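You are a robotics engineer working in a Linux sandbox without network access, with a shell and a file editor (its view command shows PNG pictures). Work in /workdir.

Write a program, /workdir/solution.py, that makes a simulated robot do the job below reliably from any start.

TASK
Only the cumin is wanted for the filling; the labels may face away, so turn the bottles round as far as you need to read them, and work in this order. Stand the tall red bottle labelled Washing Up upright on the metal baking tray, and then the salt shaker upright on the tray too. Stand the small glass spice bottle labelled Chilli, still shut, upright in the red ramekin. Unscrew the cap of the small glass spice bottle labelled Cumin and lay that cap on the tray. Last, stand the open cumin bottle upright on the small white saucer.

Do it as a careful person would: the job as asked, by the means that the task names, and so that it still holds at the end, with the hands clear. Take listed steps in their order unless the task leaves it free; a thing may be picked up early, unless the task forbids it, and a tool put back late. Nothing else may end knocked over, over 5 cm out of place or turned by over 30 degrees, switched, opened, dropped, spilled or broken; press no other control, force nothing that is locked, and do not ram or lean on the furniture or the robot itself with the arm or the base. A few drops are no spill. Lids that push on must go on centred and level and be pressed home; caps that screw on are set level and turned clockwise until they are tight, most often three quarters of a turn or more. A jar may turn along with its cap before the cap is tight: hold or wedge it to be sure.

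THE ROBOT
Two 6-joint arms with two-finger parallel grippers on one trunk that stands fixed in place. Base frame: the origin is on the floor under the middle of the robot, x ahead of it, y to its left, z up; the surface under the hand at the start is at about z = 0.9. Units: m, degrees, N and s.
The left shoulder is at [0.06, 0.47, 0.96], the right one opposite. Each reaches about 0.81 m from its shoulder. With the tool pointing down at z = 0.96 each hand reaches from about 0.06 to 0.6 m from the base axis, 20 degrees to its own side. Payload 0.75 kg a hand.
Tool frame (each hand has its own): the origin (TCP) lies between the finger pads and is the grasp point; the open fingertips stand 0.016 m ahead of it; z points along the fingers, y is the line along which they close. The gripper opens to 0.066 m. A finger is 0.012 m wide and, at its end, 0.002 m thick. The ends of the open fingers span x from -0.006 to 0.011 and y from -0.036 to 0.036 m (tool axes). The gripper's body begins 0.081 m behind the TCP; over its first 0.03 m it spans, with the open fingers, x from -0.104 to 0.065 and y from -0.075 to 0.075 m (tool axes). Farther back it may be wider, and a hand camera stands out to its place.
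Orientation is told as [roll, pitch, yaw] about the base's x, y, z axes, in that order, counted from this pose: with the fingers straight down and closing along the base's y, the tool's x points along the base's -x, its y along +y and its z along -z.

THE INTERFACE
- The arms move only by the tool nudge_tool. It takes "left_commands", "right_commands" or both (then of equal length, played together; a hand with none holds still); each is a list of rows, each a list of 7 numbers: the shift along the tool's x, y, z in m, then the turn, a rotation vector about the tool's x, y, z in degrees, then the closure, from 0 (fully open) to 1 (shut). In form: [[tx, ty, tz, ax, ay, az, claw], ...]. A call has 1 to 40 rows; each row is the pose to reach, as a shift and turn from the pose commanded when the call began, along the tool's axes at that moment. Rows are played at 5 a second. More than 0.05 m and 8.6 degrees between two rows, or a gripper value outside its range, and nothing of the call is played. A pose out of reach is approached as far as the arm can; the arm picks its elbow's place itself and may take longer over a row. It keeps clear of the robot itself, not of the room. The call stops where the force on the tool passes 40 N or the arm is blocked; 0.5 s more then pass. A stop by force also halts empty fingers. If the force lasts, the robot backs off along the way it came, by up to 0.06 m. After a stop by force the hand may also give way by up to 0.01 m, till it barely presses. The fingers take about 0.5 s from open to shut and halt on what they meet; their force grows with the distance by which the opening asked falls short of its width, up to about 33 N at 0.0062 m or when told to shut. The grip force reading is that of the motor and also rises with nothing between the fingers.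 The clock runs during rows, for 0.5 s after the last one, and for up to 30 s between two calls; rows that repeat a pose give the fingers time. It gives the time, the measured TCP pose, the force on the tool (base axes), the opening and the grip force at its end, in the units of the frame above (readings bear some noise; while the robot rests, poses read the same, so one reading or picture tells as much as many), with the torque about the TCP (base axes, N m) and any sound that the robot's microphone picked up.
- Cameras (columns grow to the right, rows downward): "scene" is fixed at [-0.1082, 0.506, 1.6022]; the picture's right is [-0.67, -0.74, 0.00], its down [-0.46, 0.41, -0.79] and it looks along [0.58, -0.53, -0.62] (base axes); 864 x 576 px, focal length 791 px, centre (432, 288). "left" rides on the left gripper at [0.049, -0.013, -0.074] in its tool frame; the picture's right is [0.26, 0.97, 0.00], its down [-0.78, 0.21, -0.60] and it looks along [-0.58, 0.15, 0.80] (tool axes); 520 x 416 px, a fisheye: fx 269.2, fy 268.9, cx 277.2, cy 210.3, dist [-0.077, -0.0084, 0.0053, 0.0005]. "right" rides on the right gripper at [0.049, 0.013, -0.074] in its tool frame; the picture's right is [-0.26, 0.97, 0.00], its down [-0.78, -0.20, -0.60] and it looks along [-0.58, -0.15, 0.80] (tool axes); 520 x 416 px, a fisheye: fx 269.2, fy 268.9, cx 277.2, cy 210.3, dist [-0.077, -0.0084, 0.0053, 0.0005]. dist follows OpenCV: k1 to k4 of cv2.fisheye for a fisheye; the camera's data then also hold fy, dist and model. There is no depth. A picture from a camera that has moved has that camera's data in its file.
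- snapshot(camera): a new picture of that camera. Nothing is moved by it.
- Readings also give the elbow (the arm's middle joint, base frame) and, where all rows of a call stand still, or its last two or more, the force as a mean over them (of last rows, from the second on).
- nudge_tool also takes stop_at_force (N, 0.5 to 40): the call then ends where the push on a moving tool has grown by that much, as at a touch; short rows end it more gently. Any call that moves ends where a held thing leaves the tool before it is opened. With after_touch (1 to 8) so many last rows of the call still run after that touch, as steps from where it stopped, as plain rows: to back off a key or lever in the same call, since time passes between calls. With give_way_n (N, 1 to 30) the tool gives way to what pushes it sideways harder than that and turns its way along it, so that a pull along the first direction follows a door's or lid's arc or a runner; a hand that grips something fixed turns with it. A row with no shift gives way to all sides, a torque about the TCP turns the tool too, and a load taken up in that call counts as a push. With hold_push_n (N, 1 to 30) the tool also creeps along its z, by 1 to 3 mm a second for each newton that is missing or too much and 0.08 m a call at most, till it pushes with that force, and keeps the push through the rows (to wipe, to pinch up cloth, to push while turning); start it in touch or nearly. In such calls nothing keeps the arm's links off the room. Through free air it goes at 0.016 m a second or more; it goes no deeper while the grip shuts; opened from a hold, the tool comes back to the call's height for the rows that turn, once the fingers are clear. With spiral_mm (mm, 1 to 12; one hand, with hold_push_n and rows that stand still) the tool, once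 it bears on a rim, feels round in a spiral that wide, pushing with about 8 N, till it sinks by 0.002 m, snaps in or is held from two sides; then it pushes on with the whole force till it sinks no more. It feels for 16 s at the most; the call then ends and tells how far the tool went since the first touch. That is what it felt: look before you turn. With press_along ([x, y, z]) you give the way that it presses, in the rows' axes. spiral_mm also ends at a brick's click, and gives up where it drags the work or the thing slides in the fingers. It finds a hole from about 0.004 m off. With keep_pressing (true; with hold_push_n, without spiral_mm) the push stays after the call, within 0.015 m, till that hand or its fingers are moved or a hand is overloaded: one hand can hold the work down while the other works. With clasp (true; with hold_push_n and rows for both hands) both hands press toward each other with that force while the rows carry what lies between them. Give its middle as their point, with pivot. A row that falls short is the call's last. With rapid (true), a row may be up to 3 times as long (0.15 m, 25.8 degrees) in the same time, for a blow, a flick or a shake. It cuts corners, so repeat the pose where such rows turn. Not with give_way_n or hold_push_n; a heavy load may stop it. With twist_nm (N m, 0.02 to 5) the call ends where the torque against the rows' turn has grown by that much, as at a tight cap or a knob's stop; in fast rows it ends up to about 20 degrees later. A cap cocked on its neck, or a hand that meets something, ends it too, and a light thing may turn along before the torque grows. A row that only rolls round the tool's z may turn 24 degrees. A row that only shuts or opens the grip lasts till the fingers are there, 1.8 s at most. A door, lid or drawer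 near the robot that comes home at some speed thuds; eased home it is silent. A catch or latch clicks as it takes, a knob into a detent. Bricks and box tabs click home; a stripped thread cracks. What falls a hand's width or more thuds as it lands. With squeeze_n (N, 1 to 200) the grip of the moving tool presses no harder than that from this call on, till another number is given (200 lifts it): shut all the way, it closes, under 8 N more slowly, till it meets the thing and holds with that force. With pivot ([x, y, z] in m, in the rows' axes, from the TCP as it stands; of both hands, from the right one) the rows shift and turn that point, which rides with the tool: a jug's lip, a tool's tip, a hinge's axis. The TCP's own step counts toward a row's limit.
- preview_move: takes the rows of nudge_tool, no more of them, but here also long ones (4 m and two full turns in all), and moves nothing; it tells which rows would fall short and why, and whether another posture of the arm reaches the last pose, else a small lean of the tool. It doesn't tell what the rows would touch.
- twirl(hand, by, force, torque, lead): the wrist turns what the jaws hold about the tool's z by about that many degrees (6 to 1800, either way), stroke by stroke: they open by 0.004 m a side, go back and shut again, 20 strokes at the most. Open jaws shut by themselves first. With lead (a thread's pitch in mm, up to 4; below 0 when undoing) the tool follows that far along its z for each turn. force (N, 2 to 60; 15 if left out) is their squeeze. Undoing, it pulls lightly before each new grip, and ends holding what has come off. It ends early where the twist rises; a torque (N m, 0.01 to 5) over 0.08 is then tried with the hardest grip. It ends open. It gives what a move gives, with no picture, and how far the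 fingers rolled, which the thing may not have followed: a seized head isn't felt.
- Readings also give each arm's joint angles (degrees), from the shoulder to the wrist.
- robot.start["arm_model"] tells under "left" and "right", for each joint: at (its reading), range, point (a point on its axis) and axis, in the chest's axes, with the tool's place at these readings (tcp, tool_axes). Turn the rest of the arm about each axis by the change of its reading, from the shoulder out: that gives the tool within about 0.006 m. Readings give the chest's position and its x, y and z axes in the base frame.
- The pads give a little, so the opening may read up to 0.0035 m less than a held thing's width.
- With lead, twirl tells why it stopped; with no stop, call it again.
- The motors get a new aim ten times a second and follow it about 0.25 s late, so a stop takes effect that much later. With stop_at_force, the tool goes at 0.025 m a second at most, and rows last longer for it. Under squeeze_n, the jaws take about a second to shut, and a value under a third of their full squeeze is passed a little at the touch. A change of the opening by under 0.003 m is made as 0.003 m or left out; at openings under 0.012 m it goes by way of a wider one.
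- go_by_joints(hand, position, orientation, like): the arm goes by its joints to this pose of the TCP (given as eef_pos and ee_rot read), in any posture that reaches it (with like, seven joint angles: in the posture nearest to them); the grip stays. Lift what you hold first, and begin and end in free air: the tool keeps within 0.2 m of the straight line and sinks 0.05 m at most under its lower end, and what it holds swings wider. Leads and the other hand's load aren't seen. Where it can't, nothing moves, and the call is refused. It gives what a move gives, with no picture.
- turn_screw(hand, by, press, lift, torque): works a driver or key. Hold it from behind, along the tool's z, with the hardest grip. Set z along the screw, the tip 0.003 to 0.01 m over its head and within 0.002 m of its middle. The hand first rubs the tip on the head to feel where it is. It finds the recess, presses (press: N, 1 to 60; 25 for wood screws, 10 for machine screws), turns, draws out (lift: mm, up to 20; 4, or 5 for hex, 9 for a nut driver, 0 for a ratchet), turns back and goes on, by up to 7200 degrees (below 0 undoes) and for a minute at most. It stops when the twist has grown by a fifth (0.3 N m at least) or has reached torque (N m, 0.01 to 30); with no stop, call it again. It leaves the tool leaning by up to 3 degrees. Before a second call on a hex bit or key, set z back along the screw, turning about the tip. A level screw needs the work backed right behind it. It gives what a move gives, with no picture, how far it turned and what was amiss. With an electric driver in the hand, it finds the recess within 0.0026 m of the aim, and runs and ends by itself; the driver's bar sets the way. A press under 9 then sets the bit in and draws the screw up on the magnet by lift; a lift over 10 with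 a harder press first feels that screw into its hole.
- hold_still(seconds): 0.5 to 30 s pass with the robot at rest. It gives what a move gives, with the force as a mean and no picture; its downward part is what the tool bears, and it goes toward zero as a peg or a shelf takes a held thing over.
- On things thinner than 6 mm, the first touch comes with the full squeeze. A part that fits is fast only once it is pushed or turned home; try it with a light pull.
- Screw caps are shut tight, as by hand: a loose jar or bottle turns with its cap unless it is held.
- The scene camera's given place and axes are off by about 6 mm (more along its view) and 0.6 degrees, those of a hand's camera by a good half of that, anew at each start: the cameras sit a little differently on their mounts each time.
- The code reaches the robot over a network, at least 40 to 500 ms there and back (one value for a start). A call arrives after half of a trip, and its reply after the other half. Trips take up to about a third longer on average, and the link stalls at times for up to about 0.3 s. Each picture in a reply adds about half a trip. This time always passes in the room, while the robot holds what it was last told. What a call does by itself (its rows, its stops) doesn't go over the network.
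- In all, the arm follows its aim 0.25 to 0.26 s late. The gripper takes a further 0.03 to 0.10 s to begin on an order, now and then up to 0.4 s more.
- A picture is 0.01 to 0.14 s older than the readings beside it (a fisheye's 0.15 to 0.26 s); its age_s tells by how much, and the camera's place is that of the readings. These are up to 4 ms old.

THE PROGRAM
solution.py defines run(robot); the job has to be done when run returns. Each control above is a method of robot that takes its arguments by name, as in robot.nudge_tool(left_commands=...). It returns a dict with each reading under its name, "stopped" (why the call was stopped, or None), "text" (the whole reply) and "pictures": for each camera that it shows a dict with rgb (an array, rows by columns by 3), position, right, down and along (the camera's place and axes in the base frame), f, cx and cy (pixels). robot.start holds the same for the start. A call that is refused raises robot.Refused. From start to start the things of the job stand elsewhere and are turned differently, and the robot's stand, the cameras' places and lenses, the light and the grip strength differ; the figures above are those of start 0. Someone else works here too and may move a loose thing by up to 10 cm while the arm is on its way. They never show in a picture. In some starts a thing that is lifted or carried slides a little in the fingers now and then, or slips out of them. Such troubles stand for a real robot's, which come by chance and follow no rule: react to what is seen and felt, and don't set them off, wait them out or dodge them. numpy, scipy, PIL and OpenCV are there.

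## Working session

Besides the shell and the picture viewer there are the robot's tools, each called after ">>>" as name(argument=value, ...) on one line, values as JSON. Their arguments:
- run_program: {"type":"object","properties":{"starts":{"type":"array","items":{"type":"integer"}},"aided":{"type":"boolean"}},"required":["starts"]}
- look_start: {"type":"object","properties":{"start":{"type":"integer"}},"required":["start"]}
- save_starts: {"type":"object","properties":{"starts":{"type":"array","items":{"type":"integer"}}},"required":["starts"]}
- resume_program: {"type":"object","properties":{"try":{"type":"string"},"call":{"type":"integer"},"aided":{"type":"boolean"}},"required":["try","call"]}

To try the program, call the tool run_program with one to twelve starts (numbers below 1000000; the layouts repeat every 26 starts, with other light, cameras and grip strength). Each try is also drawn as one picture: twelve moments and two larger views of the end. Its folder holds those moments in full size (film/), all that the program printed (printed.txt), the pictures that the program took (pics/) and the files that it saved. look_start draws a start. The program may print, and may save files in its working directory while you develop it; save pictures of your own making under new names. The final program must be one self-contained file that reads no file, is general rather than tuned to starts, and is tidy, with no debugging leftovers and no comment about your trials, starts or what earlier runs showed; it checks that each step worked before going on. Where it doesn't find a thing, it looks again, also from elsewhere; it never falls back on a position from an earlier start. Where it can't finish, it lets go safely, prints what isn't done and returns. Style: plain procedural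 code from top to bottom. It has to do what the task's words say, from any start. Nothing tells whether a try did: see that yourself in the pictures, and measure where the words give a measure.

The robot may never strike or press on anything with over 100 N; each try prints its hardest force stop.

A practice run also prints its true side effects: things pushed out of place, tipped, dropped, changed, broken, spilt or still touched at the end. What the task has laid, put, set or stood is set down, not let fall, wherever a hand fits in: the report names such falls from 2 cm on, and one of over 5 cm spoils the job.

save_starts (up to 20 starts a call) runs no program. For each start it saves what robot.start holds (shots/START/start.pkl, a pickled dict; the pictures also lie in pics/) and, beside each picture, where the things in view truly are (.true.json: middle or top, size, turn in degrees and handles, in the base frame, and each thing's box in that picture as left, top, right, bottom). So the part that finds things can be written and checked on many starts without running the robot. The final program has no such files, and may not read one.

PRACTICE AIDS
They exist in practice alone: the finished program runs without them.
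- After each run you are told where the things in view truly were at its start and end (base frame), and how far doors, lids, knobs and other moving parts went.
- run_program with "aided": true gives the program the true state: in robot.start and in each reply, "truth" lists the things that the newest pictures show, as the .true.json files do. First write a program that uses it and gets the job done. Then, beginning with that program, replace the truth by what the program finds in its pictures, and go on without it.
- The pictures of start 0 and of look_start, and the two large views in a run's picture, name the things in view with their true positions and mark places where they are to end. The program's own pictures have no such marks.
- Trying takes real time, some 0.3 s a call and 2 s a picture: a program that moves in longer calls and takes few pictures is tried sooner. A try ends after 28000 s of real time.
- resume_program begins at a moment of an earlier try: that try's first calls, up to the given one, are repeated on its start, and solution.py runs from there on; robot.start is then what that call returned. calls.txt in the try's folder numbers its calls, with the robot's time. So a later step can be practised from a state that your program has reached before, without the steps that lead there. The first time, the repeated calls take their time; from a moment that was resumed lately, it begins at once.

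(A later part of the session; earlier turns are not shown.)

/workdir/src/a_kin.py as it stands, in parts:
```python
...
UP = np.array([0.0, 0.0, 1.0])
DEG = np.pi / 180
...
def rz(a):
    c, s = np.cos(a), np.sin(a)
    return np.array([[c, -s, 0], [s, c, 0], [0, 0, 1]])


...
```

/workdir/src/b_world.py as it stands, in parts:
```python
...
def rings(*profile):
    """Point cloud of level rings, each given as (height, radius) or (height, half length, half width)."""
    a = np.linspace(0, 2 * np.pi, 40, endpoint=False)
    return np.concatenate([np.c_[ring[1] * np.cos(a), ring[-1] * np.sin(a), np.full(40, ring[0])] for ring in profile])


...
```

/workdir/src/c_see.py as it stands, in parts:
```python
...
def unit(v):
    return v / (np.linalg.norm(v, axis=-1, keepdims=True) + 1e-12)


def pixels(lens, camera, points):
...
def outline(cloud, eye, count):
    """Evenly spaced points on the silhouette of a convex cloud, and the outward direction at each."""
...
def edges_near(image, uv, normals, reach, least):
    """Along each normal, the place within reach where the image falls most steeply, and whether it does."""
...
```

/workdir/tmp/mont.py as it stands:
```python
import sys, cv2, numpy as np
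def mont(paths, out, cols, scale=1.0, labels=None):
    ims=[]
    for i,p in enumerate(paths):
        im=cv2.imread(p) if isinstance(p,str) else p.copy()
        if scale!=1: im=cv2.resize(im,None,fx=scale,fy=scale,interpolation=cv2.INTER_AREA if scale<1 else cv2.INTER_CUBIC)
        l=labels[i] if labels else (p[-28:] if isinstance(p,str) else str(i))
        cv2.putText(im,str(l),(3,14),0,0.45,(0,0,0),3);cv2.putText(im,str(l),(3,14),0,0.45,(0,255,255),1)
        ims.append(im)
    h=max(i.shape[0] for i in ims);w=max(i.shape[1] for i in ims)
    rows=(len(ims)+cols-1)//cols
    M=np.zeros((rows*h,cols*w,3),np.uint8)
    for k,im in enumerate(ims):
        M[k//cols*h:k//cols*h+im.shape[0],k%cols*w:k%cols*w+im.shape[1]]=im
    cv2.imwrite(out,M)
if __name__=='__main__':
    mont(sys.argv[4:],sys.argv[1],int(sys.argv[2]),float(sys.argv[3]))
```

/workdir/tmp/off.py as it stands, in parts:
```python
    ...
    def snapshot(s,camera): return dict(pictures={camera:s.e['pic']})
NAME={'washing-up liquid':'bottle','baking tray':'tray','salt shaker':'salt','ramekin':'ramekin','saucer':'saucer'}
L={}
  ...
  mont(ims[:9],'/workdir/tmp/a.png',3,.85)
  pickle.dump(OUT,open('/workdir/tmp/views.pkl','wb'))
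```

View /workdir/tmp/a.png

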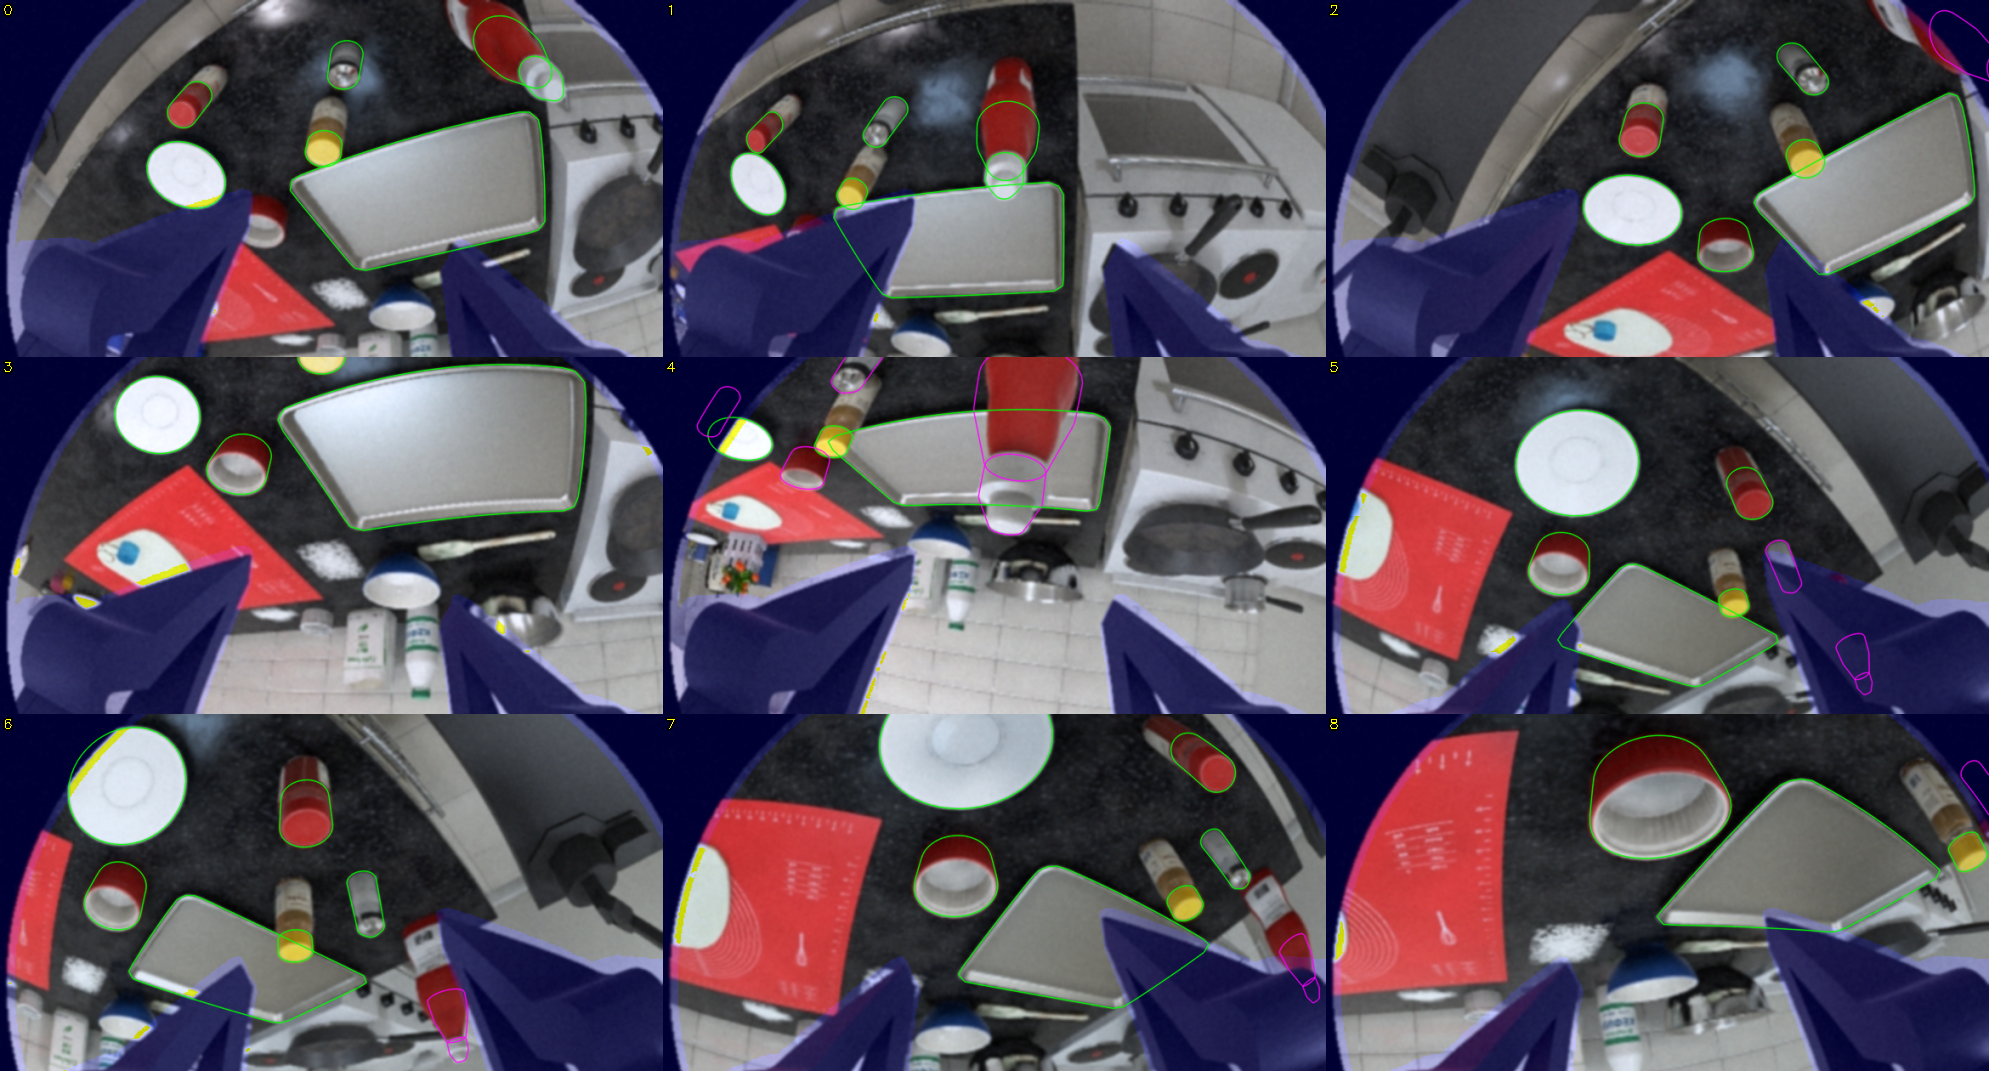

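```bash
cd /workdir; python tmp/off.py q runs/007* runs/008_start{1,11,14,17,2,5,7} | grep -v '^   '; cat > tmp/d5.py <<'E'
import sys; sys.path.insert(0,'/workdir/tmp')
from off import *
V=pickle.load(open('tmp/views.pkl','rb'))
ims=[]
for name,tn,H,W,cnt in(('bottle','washing-up liquid',.25,.05,6),('salt','salt shaker',.11,.035,2),('chilli',None,.12,.035,2)):
    C=[]
    for v in V:
        o=np.r_[v['poses'][name][:2],.9]
        if tn: 
            t=[t for t in v['truth'] if t['name']==tn][0];o[:2]=np.array(t['centre'][:2])+v['poses']['salt'][:2]-[t for t in v['truth'] if t['name']=='salt shaker'][0]['centre'][:2]
        d=o+[0,0,H*.7]-v['cam'][0];el=np.degrees(np.arcsin(-unit(d)[2]));u=pixels(v['lens'],v['cam'],o+np.array([[0,0,H*.15],[0,0,H*.9]]))
        if (u[:,1]>5).all() and (u[:,1]<190).all() and (abs(u[:,0]-277)<(200 if name=='bottle' else 120)).all(): C.append((np.linalg.norm(d)/np.cos(el*DEG)**2,el,o,d,v,t))
    C.sort(key=lambda c:c[0])
    for _,el,o,d,v,t in C[:cnt]:
        l=unit(np.cross(d,UP));s=900/H
        a,z=np.meshgrid(np.arange(-W,W,1/s),np.arange(H-.005,-.005,-1/s))
        u=pixels(v['lens'],v['cam'],o+a[...,None]*l+z[...,None]*UP).astype(np.float32)
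        im=cv2.remap(v['rgb'][...,::-1].copy(),u[...,0],u[...,1],cv2.INTER_CUBIC)
        for z in np.arange(0,H,.01): 
            y=int((H-.005-z)*s);cv2.line(im,(0,y),(im.shape[1],y),(0,200,0),1);cv2.putText(im,'%d'%round(z*1e3),(0,y),0,.4,(0,255,255))
        for a in np.arange(-.04,.041,.01): cv2.line(im,(int((a+W)*s),0),(int((a+W)*s),900),(0,200,0),1)
        cv2.putText(im,'el %.0f yaw %.0f'%(el,(t['yaw']-np.degrees(np.arctan2(l[1],l[0]))+90)%180-90),(60,20),0,.6,(0,255,255),2)
        ims.append(im[:900])
A=np.hstack(ims[:6]);B=np.hstack(ims[6:]);w=max(A.shape[1],B.shape[1])
cv2.imwrite('tmp/a.png',np.vstack([np.pad(X,((0,0),(0,w-X.shape[1]),(0,0))) for X in(A,B)]))
E
python tmp/d5.py
```

```text
runs/007_start0 4s [3.6 0.9] cum[0.  0.5] sau[0.1 0.2] bot[-1.7  0.8] ram[-1.4 -0.7] chi[-0.7 -0.6] tra[ 0.6 -0.9] sal[0.2 0. ]
runs/007_start4 3s [ 1.  -2.3] cum[0.  0.8] sau[-0.3  1.3] bot[ 0.4 -0.5] ram[-1.  0.] chi[-1.  -0.4] tra[ 0.6 -0.3] sal[0.5 0.7]
runs/008_start1 5s [1.7 3.4] cum[-0.1  0. ] sau[2.5 0.5] bot[-1.3 -1.3] ram[1.3 1.2] chi[ 0.  -0.8] tra[-0.5  1. ] sal[ 0.2 -0.9]
runs/008_start11 5s [ 0.8 -0.9] cum[-0.1 -0.1] sau[0.6 1.6] bot[-1.1 -7. ] ram[-0.4  0.7] chi[0. 0.] tra[0.2 0.3] sal[ 1.  -0.5]
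runs/008_start14 4s [-1.2 -5. ] cum[ 0.  -0.8] sau[-0.6  1.6] bot[ 340.2 -750.3] ram[-1.5  0. ] chi[-1.3  2.5] tra[ 0.1 -1. ] sal[1.  0.3]
runs/008_start17 4s [-1.5 -0.5] cum[0.  0.1] sau[0.  0.4] bot[ 332.  -764.3] ram[-0.7  0. ] chi[-1.  -0.3] tra[-0.1  0. ] sal[ 0.9 -0.3]
runs/008_start2 4s [-1.5  3.7] cum[0. 0.] sau[2.4 0.5] bot[-2.1 -0.9] ram[0.9 0.9] chi[ 0.5 -0.6] tra[-0.3  1.4] sal[-0.  -0.3]
runs/008_start5 4s [-2.1  5.1] cum[-0.7  0. ] sau[3.9 1.3] bot[-4.  -2.1] ram[2.  2.4] chi[ 1.4 -1. ] tra[-1.3  2.9] sal[ 0. -1.]
runs/008_start7 5s [0.5 3.1] cum[-0.9 -0.4] sau[1.6 1. ] bot[-1.1 -1.5] ram[0.2 1.4] chi[0. 0.] tra[-1.   0.9] sal[ 0.2 -0.8]
```

View /workdir/tmp/a.png

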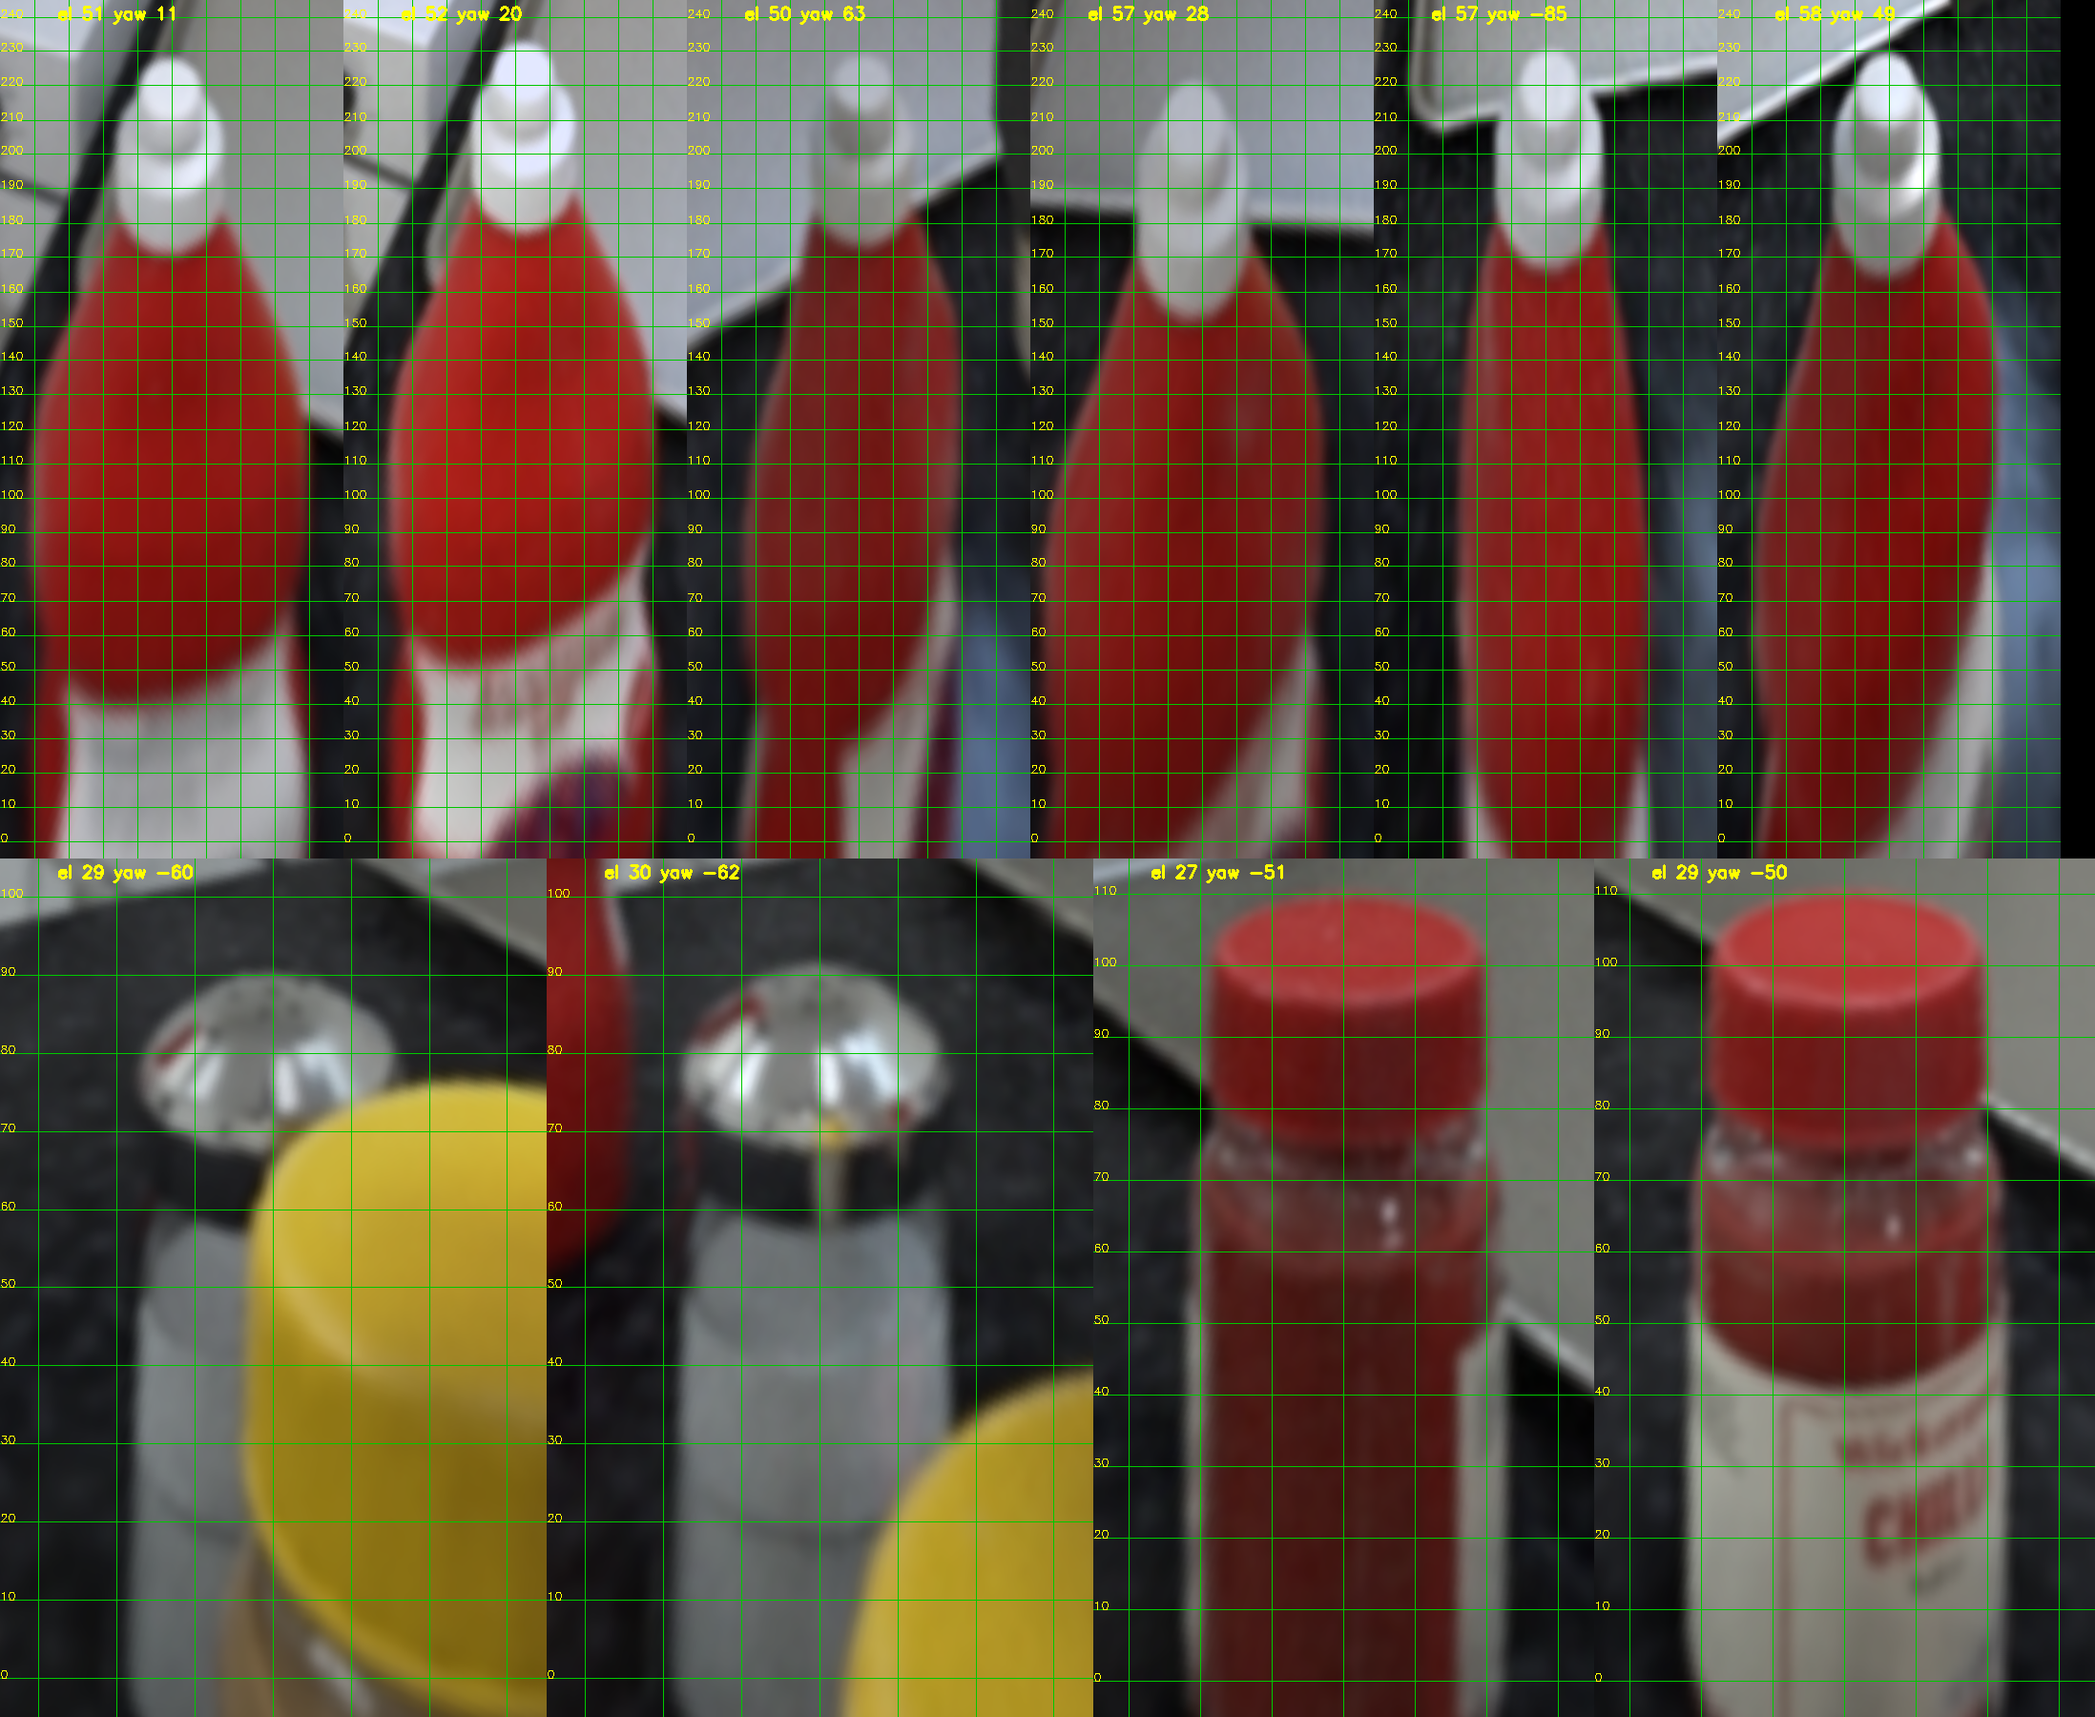

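```bash
cd /workdir; cat > tmp/d6.py <<'E'
import sys; sys.path.insert(0,'/workdir/tmp')
from off import *
from scipy.optimize import least_squares
V=pickle.load(open('tmp/views.pkl','rb'));F=sorted(set(v['f'] for v in V))
for v in V:
    rgb=np.float32(v['rgb']);r,g,b=cv2.split(rgb)
    v.update(red=r-g-np.maximum(g-b,0),white=2*rgb.min(2)-rgb.max(2),yellow=np.minimum(r,g)-b-np.maximum(r-g-25,0));v['pale']=-v['red']
def fit(name,tn,make,m,sd):
    m=np.array(m,float);m0=m.copy();O=np.zeros((len(F),2))
    for reach in(5,3,2,2):
        E=[]
        for v in V:
            i=F.index(v['f'])
            last=[w for w in V if w['f']==v['f']][-1]
            if tn:
                t=[t for t in v['truth'] if t['name']==tn][0];o=np.array(t['centre'][:2])+v['poses']['salt'][:2]-[t for t in v['truth'] if t['name']=='salt shaker'][0]['centre'][:2];yaw=t['yaw']*DEG
            else: o=v['poses'][name][:2];yaw=0
            for k,(col,prof,lo,hi) in enumerate(make(m)):
                cl=rings(*prof)@rz(yaw).T+np.r_[o+O[i],.9]
                if (cl.mean(0)-v['cam'][0])@v['cam'][1][:,2]<.03: continue
                X,n=outline(cl,v['cam'][0],40);uv=pixels(v['lens'],v['cam'],X);N=unit(pixels(v['lens'],v['cam'],X+1e-3*n)-uv)
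                U,ok=edges_near(v[col],uv,N,reach,18);ok&=(X[:,2]-.9>lo)&(X[:,2]-.9<hi)&(uv[:,1]<185)&(abs(uv[:,0]-277)<220)&((uv[:,1]<135)|(abs(uv[:,0]-277)<80))
                if ok.sum()>5: E.append((v,i,k,o,yaw,U[ok],N[ok]))
        def f(x):
            mm=x[:len(m)];OO=x[len(m):].reshape(-1,2);P=[rings(*p[1]) for p in make(mm)];out=[(mm-m0)/sd,OO.ravel()/.002]
            for v,i,k,o,yaw,U,N in E:
                uv=pixels(v['lens'],v['cam'],P[k]@rz(yaw).T+np.r_[o+OO[i],.9])
                out.append(((uv@N.T).max(0)-(U*N).sum(1))/.8)
            return np.concatenate(out)
        s=least_squares(f,np.r_[m,O.ravel()],x_scale=.001,loss='cauchy',max_nfev=8,diff_step=None);m=s.x[:len(m)];O=s.x[len(m):].reshape(-1,2)
    print(name,m*1e3,'res',np.median(abs(s.fun)),len(s.fun),O.ravel()*1e3)
fit('bottle','washing-up liquid',lambda m:[('red',[(.1,m[0],m[1]),(.125,m[2],m[3]),(.145,m[4],m[5]),(.19,m[6],m[7])],.102,.188),('pale',[(m[8],m[9]),(.207,m[9])],0,m[8]+.0005),('white',[(m[8],m[9]),(m[10],m[9]),(m[11],m[12])],.2,.3)],[.039,.025,.037,.023,.03,.02,.013,.013,.19,.015,.207,.222,.008],.003)
fit('salt','salt shaker',lambda m:[('white',[(m[0],m[1]),(.06,m[2])],0,.058),('white',[(m[3],m[4]),(m[5],.009)],0,1)],[.004,.0185,.0165,.077,.0163,.086],.003)
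fit('cumin',None,lambda m:[('yellow',[(m[0],m[1]),(.102,m[1]),(.103,m[1]-.001)],0,1)],[.085,.0195],.003)
fit('chilli',None,lambda m:[('red',[(.058,m[0]),(.102,m[1]),(.103,m[1]-.001)],.06,1)],[.02,.0195],.003)
fit('ramekin',None,lambda m:[('red',[(m[0],m[1]),(.045,m[2])],0,.043),('white',[(.045,m[3])],0,1)],[.002,.041,.0445,.041],.003)
fit('saucer',None,lambda m:[('white',[(m[0],m[1]),(m[0]+.0015,m[1])],0,1)],[.018,.0745],.003)
E
python tmp/d6.py
```

```text
bottle [ 41.5  26.1  38.7  25.4  32.5  21.5   4.4   2.4 192.6  15.1 207.3 222.9   7.7] res 0.3248853524112505 476 [-1.1  1.6  0.5 -3.1 -0.4 -0.9 -1.3 -0.6  2.8 -1.3  0.2  0.9 -1.2 -0.8 -1.3  0.  -2.  -0.4]
salt [ 3.6 17.3 14.2 77.2 15.6 86.5] res 0.493620162983035 2420 [-0.2  1.2 -0.  -0.2  0.   0.7 -0.1  0.7 -0.5  0.2 -0.   0.8  0.1  0.1 -0.6  0.5 -0.7  0.8]
cumin [85.2 18.9] res 0.28127347021339233 1537 [ 0.  -0.1 -0.1  0.1  0.2  0.1  0.1  0.1  0.3  0.  -0.1  0.1 -0.2 -0.  -0.2 -0.2  0.1  0.1]
chilli [ 7.6 19.1] res 0.3270502601246794 928 [ 0.7  0.4  0.6  0.   0.5 -0.3  0.3 -0.4 -0.  -0.2  0.7 -0.2  0.1 -0.3  0.1 -0.3  0.4 -0.3]
ramekin [ 1.8 43.1 39.1 43.2] res 0.4692895254605389 1924 [ 1.6  0.   1.3  0.4  1.4  0.   1.7  0.2  1.5  0.5  1.9  0.3  1.8 -0.   1.3  0.3  1.8  0.4]
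saucer [18.2 74.1] res 0.4118109958819449 1570 [ 0.3  0.3  0.3  0.2 -0.2  0.2  0.3  0.3  0.   0.4 -0.1  0.5  0.   0.3 -0.1  0.3 -0.   0.5]
```

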